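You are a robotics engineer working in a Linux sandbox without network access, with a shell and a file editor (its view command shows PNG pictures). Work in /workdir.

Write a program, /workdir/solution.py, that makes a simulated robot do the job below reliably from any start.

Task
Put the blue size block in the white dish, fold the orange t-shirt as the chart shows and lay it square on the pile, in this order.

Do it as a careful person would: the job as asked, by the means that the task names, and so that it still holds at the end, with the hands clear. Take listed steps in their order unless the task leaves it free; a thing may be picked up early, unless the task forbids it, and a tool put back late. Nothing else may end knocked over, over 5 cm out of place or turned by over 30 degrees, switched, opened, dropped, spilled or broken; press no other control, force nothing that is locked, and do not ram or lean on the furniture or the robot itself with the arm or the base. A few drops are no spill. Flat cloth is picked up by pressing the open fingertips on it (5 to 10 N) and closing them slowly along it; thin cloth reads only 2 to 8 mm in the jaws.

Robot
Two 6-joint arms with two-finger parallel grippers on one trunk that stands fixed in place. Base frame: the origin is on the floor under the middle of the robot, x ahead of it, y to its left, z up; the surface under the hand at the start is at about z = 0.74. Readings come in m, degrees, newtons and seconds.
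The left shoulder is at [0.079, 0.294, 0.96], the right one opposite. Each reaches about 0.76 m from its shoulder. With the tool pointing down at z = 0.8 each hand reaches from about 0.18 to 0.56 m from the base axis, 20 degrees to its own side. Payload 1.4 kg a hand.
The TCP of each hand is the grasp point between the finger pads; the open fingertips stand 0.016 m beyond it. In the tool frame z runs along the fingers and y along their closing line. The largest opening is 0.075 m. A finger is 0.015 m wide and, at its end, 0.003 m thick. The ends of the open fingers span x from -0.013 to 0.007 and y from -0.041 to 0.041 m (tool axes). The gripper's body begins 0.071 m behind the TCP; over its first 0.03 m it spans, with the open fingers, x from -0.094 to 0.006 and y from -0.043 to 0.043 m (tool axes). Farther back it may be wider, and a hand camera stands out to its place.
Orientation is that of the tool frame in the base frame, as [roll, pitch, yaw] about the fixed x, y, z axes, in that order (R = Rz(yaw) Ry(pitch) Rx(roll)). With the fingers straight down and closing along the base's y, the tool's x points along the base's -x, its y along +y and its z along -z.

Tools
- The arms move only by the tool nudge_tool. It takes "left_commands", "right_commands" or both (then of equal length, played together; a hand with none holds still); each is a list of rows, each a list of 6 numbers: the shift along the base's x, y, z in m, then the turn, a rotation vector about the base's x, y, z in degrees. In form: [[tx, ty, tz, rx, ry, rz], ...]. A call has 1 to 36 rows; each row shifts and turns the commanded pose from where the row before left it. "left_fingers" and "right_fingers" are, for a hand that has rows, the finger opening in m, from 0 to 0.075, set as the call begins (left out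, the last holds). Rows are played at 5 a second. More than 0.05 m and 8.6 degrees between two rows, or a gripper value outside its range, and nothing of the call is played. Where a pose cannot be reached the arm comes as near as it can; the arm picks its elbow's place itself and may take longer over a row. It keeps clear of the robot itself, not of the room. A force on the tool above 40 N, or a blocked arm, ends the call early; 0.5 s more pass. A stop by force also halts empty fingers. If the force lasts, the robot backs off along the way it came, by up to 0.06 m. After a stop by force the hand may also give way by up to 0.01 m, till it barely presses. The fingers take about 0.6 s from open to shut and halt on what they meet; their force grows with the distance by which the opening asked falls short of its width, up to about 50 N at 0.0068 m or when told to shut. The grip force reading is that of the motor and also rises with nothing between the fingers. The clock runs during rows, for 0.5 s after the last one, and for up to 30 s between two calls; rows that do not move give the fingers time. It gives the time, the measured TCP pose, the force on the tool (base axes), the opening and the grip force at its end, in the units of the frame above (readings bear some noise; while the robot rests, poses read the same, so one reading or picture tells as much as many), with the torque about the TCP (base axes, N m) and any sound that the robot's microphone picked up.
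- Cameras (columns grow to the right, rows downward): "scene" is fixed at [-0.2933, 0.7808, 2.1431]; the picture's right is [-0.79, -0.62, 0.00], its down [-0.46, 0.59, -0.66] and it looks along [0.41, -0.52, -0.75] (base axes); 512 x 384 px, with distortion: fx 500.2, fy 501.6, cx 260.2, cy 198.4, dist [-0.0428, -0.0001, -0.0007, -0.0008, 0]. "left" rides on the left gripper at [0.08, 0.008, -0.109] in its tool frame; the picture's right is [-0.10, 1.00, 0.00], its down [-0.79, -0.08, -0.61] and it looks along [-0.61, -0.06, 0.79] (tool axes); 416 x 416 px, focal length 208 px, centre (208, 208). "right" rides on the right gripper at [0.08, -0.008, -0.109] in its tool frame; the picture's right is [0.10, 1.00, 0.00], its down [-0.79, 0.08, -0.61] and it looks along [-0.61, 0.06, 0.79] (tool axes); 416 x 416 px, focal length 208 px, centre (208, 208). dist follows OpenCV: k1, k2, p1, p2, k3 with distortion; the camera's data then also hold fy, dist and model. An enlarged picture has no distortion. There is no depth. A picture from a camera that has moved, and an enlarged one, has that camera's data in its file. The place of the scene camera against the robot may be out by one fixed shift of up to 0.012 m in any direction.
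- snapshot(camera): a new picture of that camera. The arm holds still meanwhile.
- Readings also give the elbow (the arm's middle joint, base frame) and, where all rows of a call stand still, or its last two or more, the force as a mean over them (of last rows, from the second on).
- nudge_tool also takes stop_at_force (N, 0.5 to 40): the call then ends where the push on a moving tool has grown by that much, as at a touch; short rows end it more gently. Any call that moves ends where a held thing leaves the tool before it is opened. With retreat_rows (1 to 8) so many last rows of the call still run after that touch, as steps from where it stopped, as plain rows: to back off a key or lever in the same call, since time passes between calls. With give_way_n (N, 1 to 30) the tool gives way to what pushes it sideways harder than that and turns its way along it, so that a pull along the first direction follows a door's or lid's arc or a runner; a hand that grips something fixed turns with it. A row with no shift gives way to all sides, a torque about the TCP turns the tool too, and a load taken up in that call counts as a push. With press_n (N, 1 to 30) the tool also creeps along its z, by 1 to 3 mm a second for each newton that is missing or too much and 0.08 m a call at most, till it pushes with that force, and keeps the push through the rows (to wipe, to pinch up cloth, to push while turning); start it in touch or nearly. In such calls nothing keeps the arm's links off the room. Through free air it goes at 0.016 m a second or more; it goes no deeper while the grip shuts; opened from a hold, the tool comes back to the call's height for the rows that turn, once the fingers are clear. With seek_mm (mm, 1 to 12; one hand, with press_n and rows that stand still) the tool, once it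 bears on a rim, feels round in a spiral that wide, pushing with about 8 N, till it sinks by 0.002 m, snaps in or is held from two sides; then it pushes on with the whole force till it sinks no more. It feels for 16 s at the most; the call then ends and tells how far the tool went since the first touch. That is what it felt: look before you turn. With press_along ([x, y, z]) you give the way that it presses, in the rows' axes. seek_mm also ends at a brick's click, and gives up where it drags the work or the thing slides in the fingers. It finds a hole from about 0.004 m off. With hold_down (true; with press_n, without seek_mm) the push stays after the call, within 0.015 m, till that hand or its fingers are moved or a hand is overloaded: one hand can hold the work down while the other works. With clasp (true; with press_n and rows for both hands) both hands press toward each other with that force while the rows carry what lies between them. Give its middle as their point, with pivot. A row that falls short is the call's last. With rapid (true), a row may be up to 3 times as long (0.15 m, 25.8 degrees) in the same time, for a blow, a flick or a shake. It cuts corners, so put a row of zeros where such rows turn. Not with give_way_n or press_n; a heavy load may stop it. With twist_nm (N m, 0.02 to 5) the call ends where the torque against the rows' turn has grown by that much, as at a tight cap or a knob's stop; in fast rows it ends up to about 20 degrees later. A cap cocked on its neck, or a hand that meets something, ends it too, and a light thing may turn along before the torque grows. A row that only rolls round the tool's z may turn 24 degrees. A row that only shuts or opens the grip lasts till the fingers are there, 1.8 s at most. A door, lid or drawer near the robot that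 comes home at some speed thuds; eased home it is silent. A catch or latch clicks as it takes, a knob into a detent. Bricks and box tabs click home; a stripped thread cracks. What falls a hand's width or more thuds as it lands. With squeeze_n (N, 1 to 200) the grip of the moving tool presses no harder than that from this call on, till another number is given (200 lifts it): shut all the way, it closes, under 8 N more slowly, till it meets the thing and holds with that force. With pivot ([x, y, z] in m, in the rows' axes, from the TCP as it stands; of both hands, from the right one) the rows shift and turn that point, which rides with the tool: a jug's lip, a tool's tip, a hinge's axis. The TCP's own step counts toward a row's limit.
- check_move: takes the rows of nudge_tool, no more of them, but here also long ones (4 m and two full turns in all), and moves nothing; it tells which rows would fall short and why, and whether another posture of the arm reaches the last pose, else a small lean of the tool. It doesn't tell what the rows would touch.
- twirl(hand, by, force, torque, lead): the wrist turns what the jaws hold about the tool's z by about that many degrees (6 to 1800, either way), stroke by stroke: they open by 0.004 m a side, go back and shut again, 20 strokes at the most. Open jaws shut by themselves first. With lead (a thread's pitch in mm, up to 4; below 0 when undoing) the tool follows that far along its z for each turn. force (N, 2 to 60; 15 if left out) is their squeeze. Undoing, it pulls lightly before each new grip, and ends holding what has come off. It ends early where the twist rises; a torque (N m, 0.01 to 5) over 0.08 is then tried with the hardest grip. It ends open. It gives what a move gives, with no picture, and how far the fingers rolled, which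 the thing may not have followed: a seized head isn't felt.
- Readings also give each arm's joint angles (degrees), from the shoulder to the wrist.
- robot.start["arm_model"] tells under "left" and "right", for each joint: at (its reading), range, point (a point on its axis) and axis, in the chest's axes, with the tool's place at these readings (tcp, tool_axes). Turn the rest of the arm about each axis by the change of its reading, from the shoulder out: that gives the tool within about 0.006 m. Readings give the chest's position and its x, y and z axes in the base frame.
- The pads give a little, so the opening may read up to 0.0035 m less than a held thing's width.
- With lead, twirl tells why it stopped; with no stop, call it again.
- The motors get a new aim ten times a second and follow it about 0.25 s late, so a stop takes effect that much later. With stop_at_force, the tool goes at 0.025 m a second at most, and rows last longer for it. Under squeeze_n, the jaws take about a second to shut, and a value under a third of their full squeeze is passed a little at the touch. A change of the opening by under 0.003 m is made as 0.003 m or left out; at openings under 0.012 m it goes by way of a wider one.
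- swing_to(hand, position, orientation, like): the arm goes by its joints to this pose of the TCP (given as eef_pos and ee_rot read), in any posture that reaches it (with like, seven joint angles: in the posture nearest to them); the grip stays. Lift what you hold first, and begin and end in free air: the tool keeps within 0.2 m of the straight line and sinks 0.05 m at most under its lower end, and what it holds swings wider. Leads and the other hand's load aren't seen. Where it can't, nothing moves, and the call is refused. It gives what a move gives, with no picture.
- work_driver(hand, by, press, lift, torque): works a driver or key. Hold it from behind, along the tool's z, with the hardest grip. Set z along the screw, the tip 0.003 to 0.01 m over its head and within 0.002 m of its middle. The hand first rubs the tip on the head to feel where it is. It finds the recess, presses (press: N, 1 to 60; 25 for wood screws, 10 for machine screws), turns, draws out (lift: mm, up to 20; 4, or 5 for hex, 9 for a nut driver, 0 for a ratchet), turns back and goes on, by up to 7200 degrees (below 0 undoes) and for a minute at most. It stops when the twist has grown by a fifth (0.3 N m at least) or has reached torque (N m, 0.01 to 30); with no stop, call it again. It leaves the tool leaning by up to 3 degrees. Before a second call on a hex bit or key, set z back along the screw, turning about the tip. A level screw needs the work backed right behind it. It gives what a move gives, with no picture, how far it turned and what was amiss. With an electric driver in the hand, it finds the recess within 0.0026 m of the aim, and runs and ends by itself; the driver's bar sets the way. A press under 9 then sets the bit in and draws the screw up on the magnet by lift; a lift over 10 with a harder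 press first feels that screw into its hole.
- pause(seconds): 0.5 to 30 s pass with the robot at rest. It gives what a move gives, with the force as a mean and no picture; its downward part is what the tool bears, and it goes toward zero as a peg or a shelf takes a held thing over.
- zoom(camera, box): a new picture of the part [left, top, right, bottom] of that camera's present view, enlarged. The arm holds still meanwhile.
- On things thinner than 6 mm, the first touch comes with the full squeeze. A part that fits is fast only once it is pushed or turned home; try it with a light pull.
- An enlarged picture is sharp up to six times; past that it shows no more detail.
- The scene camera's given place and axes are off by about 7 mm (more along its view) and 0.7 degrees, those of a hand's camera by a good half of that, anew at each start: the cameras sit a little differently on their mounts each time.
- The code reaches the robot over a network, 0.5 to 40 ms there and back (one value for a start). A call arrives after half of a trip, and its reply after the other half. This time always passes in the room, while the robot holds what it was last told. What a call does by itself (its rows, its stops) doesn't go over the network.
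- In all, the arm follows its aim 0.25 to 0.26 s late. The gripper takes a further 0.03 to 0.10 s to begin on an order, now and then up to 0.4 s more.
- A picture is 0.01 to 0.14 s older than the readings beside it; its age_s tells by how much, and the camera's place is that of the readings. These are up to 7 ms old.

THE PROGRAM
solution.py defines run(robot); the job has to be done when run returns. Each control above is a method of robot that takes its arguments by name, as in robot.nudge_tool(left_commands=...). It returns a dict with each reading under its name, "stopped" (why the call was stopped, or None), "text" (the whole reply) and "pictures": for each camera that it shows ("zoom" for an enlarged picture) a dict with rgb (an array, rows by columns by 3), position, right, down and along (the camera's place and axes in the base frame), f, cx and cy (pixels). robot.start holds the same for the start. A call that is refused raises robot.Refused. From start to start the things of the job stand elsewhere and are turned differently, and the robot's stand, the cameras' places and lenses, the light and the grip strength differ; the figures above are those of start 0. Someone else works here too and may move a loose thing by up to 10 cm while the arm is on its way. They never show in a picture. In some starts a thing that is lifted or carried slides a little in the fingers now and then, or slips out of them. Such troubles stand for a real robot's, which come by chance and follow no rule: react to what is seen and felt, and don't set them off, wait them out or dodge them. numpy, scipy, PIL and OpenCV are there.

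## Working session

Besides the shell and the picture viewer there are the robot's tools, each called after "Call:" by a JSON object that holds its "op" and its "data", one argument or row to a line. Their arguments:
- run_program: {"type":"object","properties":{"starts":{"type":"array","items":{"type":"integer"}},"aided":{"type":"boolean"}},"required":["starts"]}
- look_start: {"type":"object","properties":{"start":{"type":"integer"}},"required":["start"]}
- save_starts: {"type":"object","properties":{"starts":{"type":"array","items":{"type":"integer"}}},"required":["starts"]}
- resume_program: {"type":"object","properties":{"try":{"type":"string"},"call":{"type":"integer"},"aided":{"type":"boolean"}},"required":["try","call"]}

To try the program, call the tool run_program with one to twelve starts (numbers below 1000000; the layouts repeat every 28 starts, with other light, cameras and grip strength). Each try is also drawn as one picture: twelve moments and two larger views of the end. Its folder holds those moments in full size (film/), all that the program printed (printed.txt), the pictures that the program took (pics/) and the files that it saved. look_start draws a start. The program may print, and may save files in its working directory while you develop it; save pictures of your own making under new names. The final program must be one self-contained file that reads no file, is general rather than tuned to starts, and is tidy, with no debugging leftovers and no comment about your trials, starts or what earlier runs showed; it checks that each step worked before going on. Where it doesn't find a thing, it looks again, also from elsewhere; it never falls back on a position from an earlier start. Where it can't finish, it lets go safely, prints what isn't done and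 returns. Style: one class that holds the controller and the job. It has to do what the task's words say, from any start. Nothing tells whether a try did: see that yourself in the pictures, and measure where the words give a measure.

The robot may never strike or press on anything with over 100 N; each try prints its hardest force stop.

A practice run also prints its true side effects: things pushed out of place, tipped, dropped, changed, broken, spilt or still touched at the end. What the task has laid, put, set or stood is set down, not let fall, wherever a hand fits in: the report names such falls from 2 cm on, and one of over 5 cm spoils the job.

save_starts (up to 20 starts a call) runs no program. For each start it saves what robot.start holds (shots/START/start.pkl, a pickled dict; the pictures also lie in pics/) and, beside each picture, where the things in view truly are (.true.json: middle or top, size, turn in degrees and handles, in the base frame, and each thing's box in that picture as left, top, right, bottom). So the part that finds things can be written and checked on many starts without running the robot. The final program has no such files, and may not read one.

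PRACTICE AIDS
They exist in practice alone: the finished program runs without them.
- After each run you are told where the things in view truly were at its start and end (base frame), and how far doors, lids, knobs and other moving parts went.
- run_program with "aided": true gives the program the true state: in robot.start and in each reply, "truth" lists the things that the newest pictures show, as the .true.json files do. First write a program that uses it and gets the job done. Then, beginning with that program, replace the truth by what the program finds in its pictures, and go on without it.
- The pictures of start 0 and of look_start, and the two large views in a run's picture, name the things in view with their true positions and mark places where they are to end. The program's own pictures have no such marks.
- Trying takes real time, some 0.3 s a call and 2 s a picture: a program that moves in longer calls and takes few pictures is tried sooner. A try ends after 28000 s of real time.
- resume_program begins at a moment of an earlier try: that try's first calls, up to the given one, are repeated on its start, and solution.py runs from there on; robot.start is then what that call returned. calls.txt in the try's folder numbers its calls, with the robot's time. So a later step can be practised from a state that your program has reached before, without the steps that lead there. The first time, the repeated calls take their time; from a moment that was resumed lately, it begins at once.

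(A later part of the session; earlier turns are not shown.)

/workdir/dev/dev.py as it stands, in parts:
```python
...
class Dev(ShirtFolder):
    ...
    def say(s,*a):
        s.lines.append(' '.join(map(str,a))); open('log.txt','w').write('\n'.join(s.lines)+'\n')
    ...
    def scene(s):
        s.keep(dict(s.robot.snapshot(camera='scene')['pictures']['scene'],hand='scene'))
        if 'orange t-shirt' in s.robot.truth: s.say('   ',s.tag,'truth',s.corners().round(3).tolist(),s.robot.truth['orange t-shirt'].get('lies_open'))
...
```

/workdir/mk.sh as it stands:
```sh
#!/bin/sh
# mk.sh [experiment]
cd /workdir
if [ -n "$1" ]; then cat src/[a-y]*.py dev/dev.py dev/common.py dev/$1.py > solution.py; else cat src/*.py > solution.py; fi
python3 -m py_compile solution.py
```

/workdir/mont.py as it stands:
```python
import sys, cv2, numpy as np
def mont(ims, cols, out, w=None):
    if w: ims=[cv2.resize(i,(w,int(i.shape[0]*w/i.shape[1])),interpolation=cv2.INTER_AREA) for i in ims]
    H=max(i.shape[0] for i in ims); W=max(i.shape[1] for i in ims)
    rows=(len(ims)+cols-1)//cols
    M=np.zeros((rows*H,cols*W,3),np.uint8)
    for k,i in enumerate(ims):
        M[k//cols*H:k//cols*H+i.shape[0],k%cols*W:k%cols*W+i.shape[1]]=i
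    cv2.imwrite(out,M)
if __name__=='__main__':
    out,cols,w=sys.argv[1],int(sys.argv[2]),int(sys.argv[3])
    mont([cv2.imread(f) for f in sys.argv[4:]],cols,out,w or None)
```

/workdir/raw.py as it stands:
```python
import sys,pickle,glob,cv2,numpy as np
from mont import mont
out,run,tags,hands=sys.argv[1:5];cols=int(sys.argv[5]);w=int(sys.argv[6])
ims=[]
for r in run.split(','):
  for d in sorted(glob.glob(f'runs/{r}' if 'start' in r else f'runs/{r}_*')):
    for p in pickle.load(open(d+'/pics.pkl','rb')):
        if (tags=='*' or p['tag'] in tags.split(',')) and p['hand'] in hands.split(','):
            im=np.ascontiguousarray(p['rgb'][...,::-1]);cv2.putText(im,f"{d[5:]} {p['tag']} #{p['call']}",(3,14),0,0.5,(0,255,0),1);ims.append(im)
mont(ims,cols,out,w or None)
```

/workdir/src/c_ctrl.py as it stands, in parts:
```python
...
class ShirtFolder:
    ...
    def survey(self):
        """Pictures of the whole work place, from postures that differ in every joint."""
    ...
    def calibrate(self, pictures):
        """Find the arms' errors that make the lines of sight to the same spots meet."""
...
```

```bash
cd /workdir; cut -c1-230 runs/023_start2/log.txt | grep -v 'gap7[45].*gap7[45]'; python3 zoomtop.py v/a.png 3 0.001 -0.2,0.2,-0.2,0.2 023:packet:0.01 023:done:0.05; python3 raw.py v/b.png 023 'lift,turn,lay' zoom 4 380; python3 mont.py v/a.png 1 0 v/a.png v/b.png
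```

```text
edge 0.27 ye -0.05443322880312987
#96 t152.0 rt2 hem | l [0.48  0.003 0.84 ] e[2 0 1] gap51.9  y-33 l12 t3 | r [ 0.343 -0.032  0.841] e[-3  0  1] gap51.9  y-22 l13 t15 
#97 t154.6 rt17 hem | l [ 0.48  -0.     0.743] e[ 2 -2  6] gap51.9  y-33 l10 t3 | r [0.345 0.009 0.749] e[-1  1 12] gap51.9  y-22 l14 t15 
#98 t157.0 rt36 hem | l [0.482 0.001 0.744] e[ 3 -1  7] gap4.1  y-33 l10 t4 | r [0.35  0.015 0.746] e[4 6 9] gap4.1  y-22 l14 t16 
#99 t159.8 rt56 hem | l [ 0.472 -0.147  0.909] e[-1  2 -6] gap4.1  y-36 l36 t-5 | r [ 0.335 -0.141  0.914] e[-1  1 -1] gap4.1  y-23 l19 t18 
    halfup truth [[0.423, -0.138, 0.922], [0.403, -0.129, 0.925], [0.336, 0.139, 0.753], [0.393, 0.144, 0.766], [0.406, 0.22, 0.742]] 0.41
#102 t163.9 rt132 half | l [0.49  0.164 0.772] e[ 0 -3  4] gap4.1  y-33 l10 t4 | r [0.354 0.175 0.773] e[2 0 5] gap4.1  y-22 l14 t15 
#103 t166.3 rt170 half | l [0.494 0.222 0.855] e[ 2  0 -3] gap20.0  y-33 l9 t4 | r [0.358 0.231 0.856] e[ 3  1 -2] gap20.3  y-21 l15 t22 
    packet truth [[0.439, 0.221, 0.745], [0.399, 0.2, 0.743], [0.335, 0.142, 0.749], [0.393, 0.152, 0.756], [0.407, 0.222, 0.742]] 0.28
band [ 0.402 -0.015] 86.0395704158244 0.2167274109733554 0.24487547650132668
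#112 t175.2 rt184 fold | l [ 0.481 -0.004  0.841] e[0 0 1] gap47.8  y-44 l13 t6 | r [ 0.323 -0.034  0.842] e[-2  0  1] gap48.1  y6 l22 t12 
#113 t177.8 rt193 fold | l [ 0.482 -0.006  0.746] e[ 2 -1  9] gap47.8  y-45 l9 t6 | r [0.327 0.01  0.749] e[ 1  4 12] gap48.1  y6 l23 t13 
#114 t183.9 rt257 fold | l [ 0.486 -0.004  0.747] e[ 5  0 10] gap5.2  y-45 l10 t7 | r [0.336 0.018 0.75 ] e[10 11 13] gap7.0  y6 l25 t14 
#115 t187.6 rt284 lift | l [0.48  0.038 1.034] e[-3 -2 -6] gap5.2  y-46 l29 t3 | r [0.332 0.05  1.04 ] e[3 0 0] gap7.0  y4 l31 t13 
    lift truth [[0.438, 0.066, 0.834], [0.386, 0.071, 0.844], [0.325, 0.054, 0.901], [0.382, 0.057, 0.894], [0.386, 0.039, 0.811]]
#118 t192.6 rt357 turn | l [ 0.572 -0.117  1.038] e[-3 -5 -2] gap4.9  y35 l24 t-50 | r [ 0.553 -0.26   1.04 ] e[-3  7  1] gap6.7  y55 l18 t-19 
    turn truth [[0.511, -0.155, 0.834], [0.541, -0.207, 0.841], [0.546, -0.266, 0.9], [0.55, -0.207, 0.891], [0.554, -0.206, 0.818]]
#121 t195.4 rt428 lay | l [ 0.436 -0.103  0.921] e[ 4 -8  6] gap4.6  y31 l4 t-18 | r [ 0.414 -0.245  0.915] e[1 4 0] gap6.7  y53 l1 t1 
    lay truth [[0.467, -0.125, 0.783], [0.481, -0.203, 0.785], [0.437, -0.258, 0.798], [0.437, -0.176, 0.79], [0.525, -0.201, 0.783]]
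#124 t197.7 rt491 lay | l [ 0.362 -0.094  0.804] e[ 7 -9  4] gap4.6  y28 l-1 t-3 | r [ 0.34  -0.236  0.805] e[4 4 5] gap6.7  y53 l3 t1 
    lay truth [[0.466, -0.119, 0.783], [0.477, -0.2, 0.786], [0.431, -0.255, 0.797], [0.434, -0.177, 0.797], [0.511, -0.195, 0.783]]
#127 t199.4 rt537 lay | l [ 0.344 -0.084  0.884] e[ 0  0 -6] gap29.6  y28 l-2 t-0 | r [ 0.324 -0.237  0.89 ] e[-2  1  0] gap29.6  y53 l1 t2 
    done truth [[0.466, -0.119, 0.783], [0.475, -0.2, 0.785], [0.429, -0.255, 0.796], [0.433, -0.176, 0.798], [0.508, -0.194, 0.783]]
```

View /workdir/v/a.png

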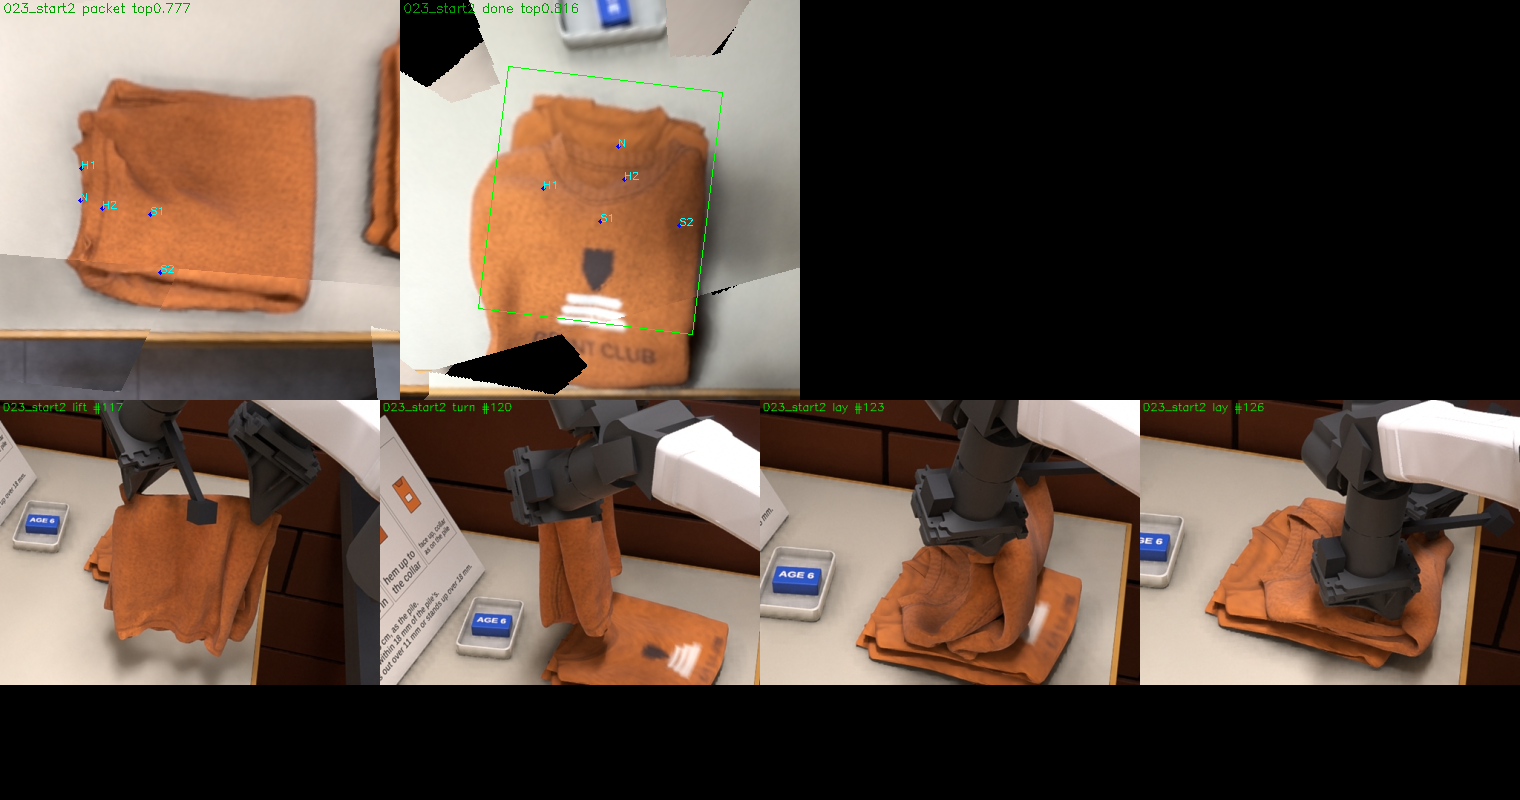

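```bash
cd /workdir
cat > dev/e15.py <<'EOF'
class Exp(Com):
    def go(s):
        s.tag='survey';P=s.survey();s.say('cal',s.calibrate(P));s.tag='end';s.scene()
EOF
./mk.sh e15
```

```text
(no output)
```

Call:
{"op": "run_program", "data": {
  "starts": [1,3,5,7,8,11,12,13,14,17,18,19],
  "aided": true
}}

```text
start 1: the program ran to its end; ended at 33 s after 25 calls; force stops 0; side effects: none; picture: runs/024_start1/film.png
truly, at the start (base frame, m): blue size block middle [0.288, -0.155, 0.791], turned -68.0 degrees; white dish top [0.55, -0.18, 0.744], turned -90.0 degrees; orange t-shirt middle [0.417, 0.228, 0.762], its own corners (two of the hem, then the upper outer ends) [[0.369, 0.227, 0.746], [0.388, 0.233, 0.741], [0.457, 0.159, 0.741], [0.332, 0.35, 0.744]], the middle of its top edge [0.494, 0.273, 0.742], 21% lying open; folded orange t-shirt middle [0.322, -0.149, 0.771], turned -73.0 degrees; folded orange t-shirt middle [0.331, -0.136, 0.75], turned -76.0 degrees; white dish middle [0.55, -0.18, 0.751], turned -90.0 degrees
truly, at the end (base frame, m): blue size block middle [0.288, -0.155, 0.791], turned -68.0 degrees; white dish top [0.55, -0.18, 0.744], turned -90.0 degrees; orange t-shirt middle [0.417, 0.228, 0.762], its own corners (two of the hem, then the upper outer ends) [[0.369, 0.227, 0.746], [0.388, 0.233, 0.741], [0.457, 0.159, 0.741], [0.332, 0.35, 0.744]], the middle of its top edge [0.494, 0.273, 0.742], 21% lying open; folded orange t-shirt middle [0.322, -0.149, 0.771], turned -73.0 degrees; folded orange t-shirt middle [0.331, -0.136, 0.75], turned -76.0 degrees; yellow cloth middle [0.378, 0.719, 0.757], its own corners [[0.458, 0.797, 0.743], [0.441, 0.756, 0.743], [0.286, 0.663, 0.743], [0.302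, 0.802, 0.743]], 35% lying open; white dish middle [0.55, -0.18, 0.751], turned -90.0 degrees

start 3: the program ran to its end; ended at 31 s after 25 calls; force stops 0; side effects: none; picture: runs/024_start3/film.png
truly, at the start (base frame, m): blue size block middle [0.323, -0.114, 0.791], turned -70.0 degrees; white dish top [0.587, -0.16, 0.744], turned -79.0 degrees; orange t-shirt middle [0.353, 0.189, 0.762], its own corners (two of the hem, then the upper outer ends) [[0.307, 0.199, 0.746], [0.327, 0.201, 0.741], [0.376, 0.112, 0.741], [0.301, 0.328, 0.743]], the middle of its top edge [0.439, 0.214, 0.742], 21% lying open; folded orange t-shirt middle [0.357, -0.109, 0.771], turned -75.0 degrees; folded orange t-shirt middle [0.367, -0.096, 0.75], turned -78.0 degrees; white dish middle [0.587, -0.16, 0.751], turned -79.0 degrees
truly, at the end (base frame, m): blue size block middle [0.323, -0.114, 0.791], turned -70.0 degrees; white dish top [0.587, -0.16, 0.744], turned -79.0 degrees; orange t-shirt middle [0.353, 0.189, 0.762], its own corners (two of the hem, then the upper outer ends) [[0.307, 0.199, 0.746], [0.327, 0.201, 0.741], [0.376, 0.112, 0.741], [0.301, 0.328, 0.743]], the middle of its top edge [0.439, 0.214, 0.742], 21% lying open; folded orange t-shirt middle [0.357, -0.109, 0.771], turned -75.0 degrees; folded orange t-shirt middle [0.367, -0.096, 0.75], turned -78.0 degrees; yellow cloth middle [0.427, 0.719, 0.757], its own corners [[0.507, 0.797, 0.743], [0.491, 0.756, 0.743], [0.336, 0.663, 0.743], [0.352, 0.802, 0.743]], 35% lying open; white dish middle [0.587, -0.16, 0.751], turned -79.0 degrees

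start 5: the program ran to its end; ended at 32 s after 25 calls; force stops 0; side effects: none; picture: runs/024_start5/film.png
truly, at the start (base frame, m): blue size block middle [0.279, -0.148, 0.791], turned -89.0 degrees; white dish top [0.54, -0.167, 0.744], turned -98.0 degrees; orange t-shirt middle [0.307, 0.169, 0.762], its own corners (two of the hem, then the upper outer ends) [[0.26, 0.161, 0.746], [0.278, 0.171, 0.741], [0.358, 0.107, 0.741], [0.206, 0.278, 0.743]], the middle of its top edge [0.376, 0.226, 0.742], 21% lying open; folded orange t-shirt middle [0.313, -0.154, 0.771], turned -94.0 degrees; folded orange t-shirt middle [0.323, -0.154, 0.75], turned -96.0 degrees; white dish middle [0.54, -0.167, 0.751], turned -98.0 degrees
truly, at the end (base frame, m): blue size block middle [0.279, -0.148, 0.791], turned -89.0 degrees; white dish top [0.54, -0.167, 0.744], turned -98.0 degrees; orange t-shirt middle [0.307, 0.169, 0.762], its own corners (two of the hem, then the upper outer ends) [[0.26, 0.161, 0.746], [0.278, 0.171, 0.741], [0.358, 0.107, 0.741], [0.206, 0.278, 0.743]], the middle of its top edge [0.376, 0.226, 0.742], 21% lying open; folded orange t-shirt middle [0.313, -0.154, 0.771], turned -94.0 degrees; folded orange t-shirt middle [0.323, -0.154, 0.75], turned -96.0 degrees; yellow cloth middle [0.378, 0.719, 0.757], its own corners [[0.458, 0.797, 0.743], [0.441, 0.756, 0.743], [0.286, 0.663, 0.743], [0.302, 0.802, 0.743]], 35% lying open; white dish middle [0.54, -0.167, 0.751], turned -98.0 degrees

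start 7: the program ran to its end; ended at 31 s after 25 calls; force stops 0; side effects: none; picture: runs/024_start7/film.png
truly, at the start (base frame, m): blue size block middle [0.348, -0.192, 0.791], turned -85.0 degrees; white dish top [0.622, -0.335, 0.744], turned -112.0 degrees; orange t-shirt middle [0.416, 0.055, 0.762], its own corners (two of the hem, then the upper outer ends) [[0.369, 0.053, 0.746], [0.387, 0.06, 0.741], [0.457, -0.014, 0.741], [0.33, 0.176, 0.744]], the middle of its top edge [0.492, 0.101, 0.742], 21% lying open; folded orange t-shirt middle [0.383, -0.195, 0.771], turned -90.0 degrees; folded orange t-shirt middle [0.392, -0.191, 0.75], turned -92.0 degrees
truly, at the end (base frame, m): blue size block middle [0.348, -0.192, 0.791], turned -85.0 degrees; white dish top [0.622, -0.335, 0.744], turned -112.0 degrees; orange t-shirt middle [0.416, 0.055, 0.762], its own corners (two of the hem, then the upper outer ends) [[0.369, 0.053, 0.746], [0.387, 0.06, 0.741], [0.457, -0.014, 0.741], [0.33, 0.176, 0.744]], the middle of its top edge [0.492, 0.101, 0.742], 21% lying open; folded orange t-shirt middle [0.383, -0.195, 0.771], turned -90.0 degrees; yellow cloth middle [0.477, 0.619, 0.757], its own corners [[0.557, 0.697, 0.743], [0.541, 0.656, 0.743], [0.386, 0.563, 0.743], [0.402, 0.702, 0.743]], 35% lying open; folded orange t-shirt middle [0.392, -0.191, 0.75], turned -92.0 degrees; orange dusting brush middle [0.287, 0.735, 0.782], turned -90.0 degrees; red oil bottle middle [0.287, 0.8, 0.784], turned -90.0 degrees

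start 8: the program ran to its end; ended at 32 s after 25 calls; force stops 0; side effects: none; picture: runs/024_start8/film.png
truly, at the start (base frame, m): blue size block middle [0.314, -0.212, 0.791], turned -95.0 degrees; white dish top [0.596, -0.114, 0.744], turned -90.0 degrees; orange t-shirt middle [0.48, 0.174, 0.762], its own corners (two of the hem, then the upper outer ends) [[0.437, 0.193, 0.746], [0.456, 0.191, 0.741], [0.487, 0.094, 0.741], [0.457, 0.32, 0.743]], the middle of its top edge [0.569, 0.181, 0.742], 21% lying open; folded orange t-shirt middle [0.348, -0.222, 0.771], turned -100.0 degrees; folded orange t-shirt middle [0.357, -0.226, 0.75], turned -103.0 degrees; white dish middle [0.596, -0.114, 0.751], turned -90.0 degrees
truly, at the end (base frame, m): blue size block middle [0.314, -0.212, 0.791], turned -95.0 degrees; white dish top [0.596, -0.114, 0.744], turned -90.0 degrees; orange t-shirt middle [0.48, 0.174, 0.762], its own corners (two of the hem, then the upper outer ends) [[0.437, 0.193, 0.746], [0.456, 0.191, 0.741], [0.487, 0.094, 0.741], [0.457, 0.32, 0.743]], the middle of its top edge [0.569, 0.181, 0.742], 21% lying open; folded orange t-shirt middle [0.348, -0.222, 0.771], turned -100.0 degrees; folded orange t-shirt middle [0.357, -0.226, 0.75], turned -103.0 degrees; yellow cloth middle [0.427, 0.669, 0.757], its own corners [[0.507, 0.747, 0.743], [0.491, 0.706, 0.743], [0.336, 0.613, 0.743], [0.352, 0.752, 0.743]], 35% lying open; orange dusting brush middle [0.237, 0.785, 0.782], turned -90.0 degrees; white dish middle [0.596, -0.114, 0.751], turned -90.0 degrees

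start 11: the program ran to its end; ended at 31 s after 25 calls; force stops 0; side effects: none; picture: runs/024_start11/film.png
truly, at the start (base frame, m): blue size block middle [0.346, -0.208, 0.791], turned -54.0 degrees; white dish top [0.608, -0.232, 0.744], turned -96.0 degrees; orange t-shirt middle [0.44, 0.139, 0.762], its own corners (two of the hem, then the upper outer ends) [[0.396, 0.122, 0.746], [0.412, 0.134, 0.741], [0.503, 0.09, 0.741], [0.318, 0.224, 0.743]], the middle of its top edge [0.496, 0.209, 0.742], 21% lying open; folded orange t-shirt middle [0.378, -0.193, 0.771], turned -59.0 degrees; folded orange t-shirt middle [0.383, -0.184, 0.75], turned -61.0 degrees
truly, at the end (base frame, m): blue size block middle [0.346, -0.208, 0.791], turned -54.0 degrees; white dish top [0.608, -0.232, 0.744], turned -96.0 degrees; orange t-shirt middle [0.44, 0.139, 0.762], its own corners (two of the hem, then the upper outer ends) [[0.396, 0.122, 0.746], [0.412, 0.134, 0.741], [0.503, 0.09, 0.741], [0.318, 0.224, 0.743]], the middle of its top edge [0.496, 0.209, 0.742], 21% lying open; folded orange t-shirt middle [0.378, -0.193, 0.771], turned -59.0 degrees; folded orange t-shirt middle [0.383, -0.184, 0.75], turned -61.0 degrees; yellow cloth middle [0.428, 0.669, 0.757], its own corners [[0.508, 0.747, 0.743], [0.491, 0.706, 0.743], [0.336, 0.613, 0.743], [0.352, 0.752, 0.743]], 35% lying open; orange dusting brush middle [0.237, 0.785, 0.782], turned -90.0 degrees

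start 12: the program ran to its end; ended at 31 s after 25 calls; force stops 0; side effects: none; picture: runs/024_start12/film.png
truly, at the start (base frame, m): blue size block middle [0.275, -0.171, 0.791], turned -87.0 degrees; white dish top [0.532, -0.239, 0.744], turned -92.0 degrees; orange t-shirt middle [0.327, 0.162, 0.762], its own corners (two of the hem, then the upper outer ends) [[0.28, 0.156, 0.746], [0.298, 0.164, 0.741], [0.376, 0.099, 0.741], [0.228, 0.273, 0.743]], the middle of its top edge [0.397, 0.217, 0.742], 21% lying open; folded orange t-shirt middle [0.31, -0.176, 0.771], turned -92.0 degrees; folded orange t-shirt middle [0.319, -0.175, 0.75], turned -95.0 degrees; white dish middle [0.532, -0.239, 0.751], turned -92.0 degrees; folding chart middle [0.727, -0.112, 0.873], turned -96.0 degrees
truly, at the end (base frame, m): blue size block middle [0.275, -0.171, 0.791], turned -87.0 degrees; white dish top [0.532, -0.239, 0.744], turned -92.0 degrees; orange t-shirt middle [0.327, 0.162, 0.762], its own corners (two of the hem, then the upper outer ends) [[0.28, 0.156, 0.746], [0.298, 0.164, 0.741], [0.376, 0.099, 0.741], [0.228, 0.273, 0.743]], the middle of its top edge [0.397, 0.217, 0.742], 21% lying open; folded orange t-shirt middle [0.31, -0.176, 0.771], turned -92.0 degrees; folded orange t-shirt middle [0.319, -0.175, 0.75], turned -95.0 degrees; yellow cloth middle [0.377, 0.719, 0.757], its own corners [[0.457, 0.797, 0.743], [0.441, 0.756, 0.743], [0.286, 0.663, 0.743], [0.302, 0.802, 0.743]], 35% lying open; white dish middle [0.532, -0.239, 0.751], turned -92.0 degrees

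start 13: the program ran to its end; ended at 32 s after 25 calls; force stops 0; side effects: none; picture: runs/024_start13/film.png
truly, at the start (base frame, m): blue size block middle [0.273, -0.178, 0.791], turned -76.0 degrees; white dish top [0.546, -0.32, 0.744], turned -111.0 degrees; orange t-shirt middle [0.404, 0.058, 0.762], its own corners (two of the hem, then the upper outer ends) [[0.357, 0.066, 0.746], [0.377, 0.069, 0.741], [0.431, -0.017, 0.741], [0.345, 0.194, 0.743]], the middle of its top edge [0.488, 0.088, 0.742], 21% lying open; folded orange t-shirt middle [0.308, -0.176, 0.771], turned -80.0 degrees; folded orange t-shirt middle [0.319, -0.164, 0.75], turned -83.0 degrees; white dish middle [0.546, -0.32, 0.751], turned -111.0 degrees
truly, at the end (base frame, m): blue size block middle [0.273, -0.178, 0.791], turned -76.0 degrees; white dish top [0.546, -0.32, 0.744], turned -111.0 degrees; orange t-shirt middle [0.404, 0.058, 0.762], its own corners (two of the hem, then the upper outer ends) [[0.357, 0.066, 0.746], [0.377, 0.069, 0.741], [0.431, -0.017, 0.741], [0.345, 0.194, 0.743]], the middle of its top edge [0.488, 0.088, 0.742], 21% lying open; folded orange t-shirt middle [0.308, -0.176, 0.771], turned -80.0 degrees; folded orange t-shirt middle [0.319, -0.164, 0.75], turned -83.0 degrees; yellow cloth middle [0.378, 0.619, 0.757], its own corners [[0.458, 0.697, 0.743], [0.441, 0.656, 0.743], [0.286, 0.563, 0.743], [0.302, 0.702, 0.743]], 35% lying open; orange dusting brush middle [0.187, 0.735, 0.782], turned -90.0 degrees; red oil bottle middle [0.187, 0.8, 0.784], turned -90.0 degrees

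start 14: the program ran to its end; ended at 32 s after 25 calls; force stops 0; side effects: none; picture: runs/024_start14/film.png
truly, at the start (base frame, m): blue size block middle [0.316, -0.182, 0.791], turned -73.0 degrees; white dish top [0.6, -0.139, 0.744], turned -77.0 degrees; orange t-shirt middle [0.345, 0.167, 0.762], its own corners (two of the hem, then the upper outer ends) [[0.3, 0.18, 0.746], [0.319, 0.181, 0.741], [0.363, 0.089, 0.741], [0.301, 0.309, 0.743]], the middle of its top edge [0.432, 0.187, 0.742], 21% lying open; folded orange t-shirt middle [0.351, -0.178, 0.771], turned -77.0 degrees; folded orange t-shirt middle [0.361, -0.165, 0.75], turned -80.0 degrees; white dish middle [0.6, -0.139, 0.751], turned -77.0 degrees
truly, at the end (base frame, m): blue size block middle [0.316, -0.182, 0.791], turned -73.0 degrees; white dish top [0.6, -0.139, 0.744], turned -77.0 degrees; orange t-shirt middle [0.345, 0.167, 0.762], its own corners (two of the hem, then the upper outer ends) [[0.3, 0.18, 0.746], [0.319, 0.181, 0.741], [0.363, 0.089, 0.741], [0.301, 0.309, 0.743]], the middle of its top edge [0.432, 0.187, 0.742], 21% lying open; folded orange t-shirt middle [0.351, -0.178, 0.771], turned -77.0 degrees; folded orange t-shirt middle [0.361, -0.165, 0.75], turned -80.0 degrees; yellow cloth middle [0.427, 0.669, 0.757], its own corners [[0.507, 0.747, 0.743], [0.491, 0.706, 0.743], [0.336, 0.613, 0.743], [0.352, 0.752, 0.743]], 35% lying open; orange dusting brush middle [0.237, 0.785, 0.782], turned -90.0 degrees; white dish middle [0.6, -0.139, 0.751], turned -77.0 degrees

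start 17: the program ran to its end; ended at 32 s after 25 calls; force stops 0; side effects: none; picture: runs/024_start17/film.png
truly, at the start (base frame, m): blue size block middle [0.333, -0.216, 0.791], turned -101.0 degrees; white dish top [0.593, -0.245, 0.744], turned -91.0 degrees; orange t-shirt middle [0.348, 0.181, 0.762], its own corners (two of the hem, then the upper outer ends) [[0.301, 0.179, 0.746], [0.319, 0.186, 0.741], [0.39, 0.112, 0.741], [0.262, 0.301, 0.744]], the middle of its top edge [0.424, 0.227, 0.742], 21% lying open; folded orange t-shirt middle [0.365, -0.229, 0.771], turned -106.0 degrees; folded orange t-shirt middle [0.375, -0.23, 0.75], turned -108.0 degrees; white dish middle [0.593, -0.245, 0.751], turned -91.0 degrees
truly, at the end (base frame, m): blue size block middle [0.333, -0.216, 0.791], turned -101.0 degrees; white dish top [0.593, -0.245, 0.744], turned -91.0 degrees; orange t-shirt middle [0.348, 0.181, 0.762], its own corners (two of the hem, then the upper outer ends) [[0.301, 0.179, 0.746], [0.319, 0.186, 0.741], [0.39, 0.112, 0.741], [0.262, 0.301, 0.744]], the middle of its top edge [0.424, 0.227, 0.742], 21% lying open; folded orange t-shirt middle [0.365, -0.229, 0.771], turned -106.0 degrees; folded orange t-shirt middle [0.375, -0.23, 0.75], turned -108.0 degrees; yellow cloth middle [0.428, 0.669, 0.757], its own corners [[0.508, 0.747, 0.743], [0.491, 0.706, 0.743], [0.336, 0.613, 0.743], [0.352, 0.752, 0.743]], 35% lying open; orange dusting brush middle [0.237, 0.785, 0.782], turned -90.0 degrees

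start 18: the program ran to its end; ended at 32 s after 25 calls; force stops 0; side effects: none; picture: runs/024_start18/film.png
truly, at the start (base frame, m): blue size block middle [0.427, -0.051, 0.791], turned -102.0 degrees; white dish top [0.7, -0.203, 0.744], turned -91.0 degrees; orange t-shirt middle [0.532, 0.275, 0.762], its own corners (two of the hem, then the upper outer ends) [[0.488, 0.257, 0.746], [0.504, 0.269, 0.741], [0.595, 0.225, 0.741], [0.409, 0.358, 0.743]], the middle of its top edge [0.587, 0.345, 0.742], 21% lying open; folded orange t-shirt middle [0.459, -0.064, 0.771], turned -106.0 degrees; folded orange t-shirt middle [0.469, -0.064, 0.75], turned -109.0 degrees
truly, at the end (base frame, m): blue size block middle [0.427, -0.051, 0.791], turned -102.0 degrees; white dish top [0.7, -0.203, 0.744], turned -91.0 degrees; orange t-shirt middle [0.532, 0.275, 0.762], its own corners (two of the hem, then the upper outer ends) [[0.488, 0.257, 0.746], [0.504, 0.269, 0.741], [0.595, 0.225, 0.741], [0.409, 0.358, 0.743]], the middle of its top edge [0.587, 0.345, 0.742], 21% lying open; folded orange t-shirt middle [0.459, -0.064, 0.771], turned -106.0 degrees; folded orange t-shirt middle [0.469, -0.064, 0.75], turned -109.0 degrees; yellow cloth middle [0.527, 0.719, 0.757], its own corners [[0.607, 0.797, 0.743], [0.591, 0.756, 0.743], [0.436, 0.663, 0.743], [0.452, 0.802, 0.743]], 35% lying open

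start 19: the program ran to its end; ended at 31 s after 25 calls; force stops 0; side effects: none; picture: runs/024_start19/film.png
truly, at the start (base frame, m): blue size block middle [0.368, -0.236, 0.791], turned -72.0 degrees; white dish top [0.637, -0.224, 0.744], turned -103.0 degrees; orange t-shirt middle [0.492, 0.221, 0.762], its own corners (two of the hem, then the upper outer ends) [[0.445, 0.229, 0.746], [0.465, 0.232, 0.741], [0.519, 0.146, 0.741], [0.432, 0.357, 0.743]], the middle of its top edge [0.576, 0.252, 0.742], 21% lying open; folded orange t-shirt middle [0.403, -0.232, 0.771], turned -77.0 degrees; folded orange t-shirt middle [0.413, -0.219, 0.75], turned -79.0 degrees; white dish middle [0.637, -0.224, 0.751], turned -103.0 degrees
truly, at the end (base frame, m): blue size block middle [0.368, -0.236, 0.791], turned -72.0 degrees; white dish top [0.637, -0.224, 0.744], turned -103.0 degrees; orange t-shirt middle [0.492, 0.221, 0.762], its own corners (two of the hem, then the upper outer ends) [[0.445, 0.229, 0.746], [0.465, 0.232, 0.741], [0.519, 0.146, 0.741], [0.432, 0.357, 0.743]], the middle of its top edge [0.576, 0.252, 0.742], 21% lying open; folded orange t-shirt middle [0.403, -0.232, 0.771], turned -77.0 degrees; folded orange t-shirt middle [0.413, -0.219, 0.75], turned -79.0 degrees; yellow cloth middle [0.478, 0.669, 0.757], its own corners [[0.558, 0.747, 0.743], [0.541, 0.706, 0.743], [0.386, 0.613, 0.743], [0.402, 0.752, 0.743]], 35% lying open; orange dusting brush middle [0.287, 0.785, 0.782], turned -90.0 degrees
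```

```bash
cd /workdir && ls -la . src dev dev_v1 && cat mk.sh && wc -l src/* dev/*.py
```

```text
.:
total 164
drwxr-xr-x 12 agent agent  4096 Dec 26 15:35 .
drwxr-xr-x 22 root  root   4096 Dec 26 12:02 ..
drwxr-xr-x  2 agent agent  4096 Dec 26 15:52 __pycache__
-rw-r--r--  1 agent agent  5328 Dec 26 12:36 ba.py
-rw-r--r--  1 agent agent  1040 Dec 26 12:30 ba2.py
-rw-r--r--  1 agent agent  1059 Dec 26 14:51 balls.pkl
-rw-r--r--  1 agent agent  1203 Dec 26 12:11 cam.py
-rw-r--r--  1 agent agent   731 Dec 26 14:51 cmodel.py
drwxr-xr-x  2 agent agent  4096 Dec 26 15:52 dev
drwxr-xr-x  2 agent agent  4096 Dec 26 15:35 dev_v1
-rw-r--r--  1 agent agent   757 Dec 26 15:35 dry.py
-rw-r--r--  1 agent agent   383 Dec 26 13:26 emb.py
-rw-r--r--  1 agent agent  2015 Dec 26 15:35 fake.py
-rw-r--r--  1 agent agent  1539 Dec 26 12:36 fitb.py
-rw-r--r--  1 agent agent  1312 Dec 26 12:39 fitc.py
-rw-r--r--  1 agent agent  3183 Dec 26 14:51 fitcoll.py
-rw-r--r--  1 agent agent  2075 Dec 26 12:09 kin.py
-rwxr-xr-x  1 agent agent   202 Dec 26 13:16 mk.sh
-rw-r--r--  1 agent agent   591 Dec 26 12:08 mont.py
drwxr-xr-x  2 agent agent  4096 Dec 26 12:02 pics
-rw-r--r--  1 agent agent   562 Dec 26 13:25 raw.py
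drwxr-xr-x 62 agent agent  4096 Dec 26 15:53 runs
drwxr-xr-x 22 agent agent  4096 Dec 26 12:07 shots
-rw-r--r--  1 agent agent 32713 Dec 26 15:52 solution.py
drwxr-xr-x  2 agent agent  4096 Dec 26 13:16 src
drwxr-xr-x  2 agent agent  4096 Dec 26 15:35 src_v1
drwxr-xr-x  3 agent agent  4096 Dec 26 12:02 start0
-rw-r--r--  1 agent agent   750 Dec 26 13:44 t1.py
-rw-r--r--  1 agent agent  1598 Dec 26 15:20 top.py
drwxr-xr-x  2 agent agent  4096 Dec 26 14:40 v
-rw-r--r--  1 agent agent  1252 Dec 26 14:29 zoomtop.py

dev:
total 96
drwxr-xr-x  2 agent agent 4096 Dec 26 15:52 .
drwxr-xr-x 12 agent agent 4096 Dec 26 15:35 ..
-rw-r--r--  1 agent agent 5131 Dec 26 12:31 base.py
-rw-r--r--  1 agent agent 1391 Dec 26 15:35 common.py
-rw-r--r--  1 agent agent 3692 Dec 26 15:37 dev.py
-rw-r--r--  1 agent agent  829 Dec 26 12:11 e1.py
-rw-r--r--  1 agent agent 5297 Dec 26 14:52 e10.py
-rw-r--r--  1 agent agent 4979 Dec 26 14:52 e11.py
-rw-r--r--  1 agent agent 2150 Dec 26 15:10 e12.py
-rw-r--r--  1 agent agent 5452 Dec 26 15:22 e13.py
-rw-r--r--  1 agent agent 3163 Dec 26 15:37 e14.py
-rw-r--r--  1 agent agent  117 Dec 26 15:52 e15.py
-rw-r--r--  1 agent agent 1991 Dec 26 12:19 e2.py
-rw-r--r--  1 agent agent 1193 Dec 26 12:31 e3.py
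-rw-r--r--  1 agent agent 3725 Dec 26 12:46 e4.py
-rw-r--r--  1 agent agent  889 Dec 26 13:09 e5.py
-rw-r--r--  1 agent agent 1157 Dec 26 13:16 e6.py
-rw-r--r--  1 agent agent   80 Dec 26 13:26 e7.py
-rw-r--r--  1 agent agent  613 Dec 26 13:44 e8.py
-rw-r--r--  1 agent agent 1309 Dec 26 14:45 e9.py

dev_v1:
total 96
drwxr-xr-x  2 agent agent 4096 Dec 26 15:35 .
drwxr-xr-x 12 agent agent 4096 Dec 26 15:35 ..
-rw-r--r--  1 agent agent 5131 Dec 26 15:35 base.py
-rw-r--r--  1 agent agent 8201 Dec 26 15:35 common.py
-rw-r--r--  1 agent agent 3363 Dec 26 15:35 dev.py
-rw-r--r--  1 agent agent  829 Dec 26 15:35 e1.py
-rw-r--r--  1 agent agent 5297 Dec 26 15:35 e10.py
-rw-r--r--  1 agent agent 4979 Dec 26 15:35 e11.py
-rw-r--r--  1 agent agent 2150 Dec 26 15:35 e12.py
-rw-r--r--  1 agent agent 5452 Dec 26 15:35 e13.py
-rw-r--r--  1 agent agent 1991 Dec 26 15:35 e2.py
-rw-r--r--  1 agent agent 1193 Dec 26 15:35 e3.py
-rw-r--r--  1 agent agent 3725 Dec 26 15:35 e4.py
-rw-r--r--  1 agent agent  889 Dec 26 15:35 e5.py
-rw-r--r--  1 agent agent 1157 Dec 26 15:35 e6.py
-rw-r--r--  1 agent agent   80 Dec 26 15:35 e7.py
-rw-r--r--  1 agent agent  613 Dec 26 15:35 e8.py
-rw-r--r--  1 agent agent 1309 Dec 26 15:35 e9.py

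src:
total 40
drwxr-xr-x  2 agent agent  4096 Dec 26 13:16 .
drwxr-xr-x 12 agent agent  4096 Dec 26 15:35 ..
-rw-r--r--  1 agent agent 11790 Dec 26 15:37 a_geom.py
-rw-r--r--  1 agent agent  4260 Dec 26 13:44 b_see.py
-rw-r--r--  1 agent agent 11463 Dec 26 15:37 c_ctrl.py
#!/bin/sh
# mk.sh [experiment]
cd /workdir
if [ -n "$1" ]; then cat src/[a-y]*.py dev/dev.py dev/common.py dev/$1.py > solution.py; else cat src/*.py > solution.py; fi
python3 -m py_compile solution.py
  249 src/a_geom.py
   91 src/b_see.py
  219 src/c_ctrl.py
  104 dev/base.py
   20 dev/common.py
   59 dev/dev.py
   23 dev/e1.py
   77 dev/e10.py
   71 dev/e11.py
   28 dev/e12.py
   82 dev/e13.py
   47 dev/e14.py
    3 dev/e15.py
   33 dev/e2.py
   25 dev/e3.py
   60 dev/e4.py
   11 dev/e5.py
   16 dev/e6.py
    3 dev/e7.py
   12 dev/e8.py
   17 dev/e9.py
 1250 total
```

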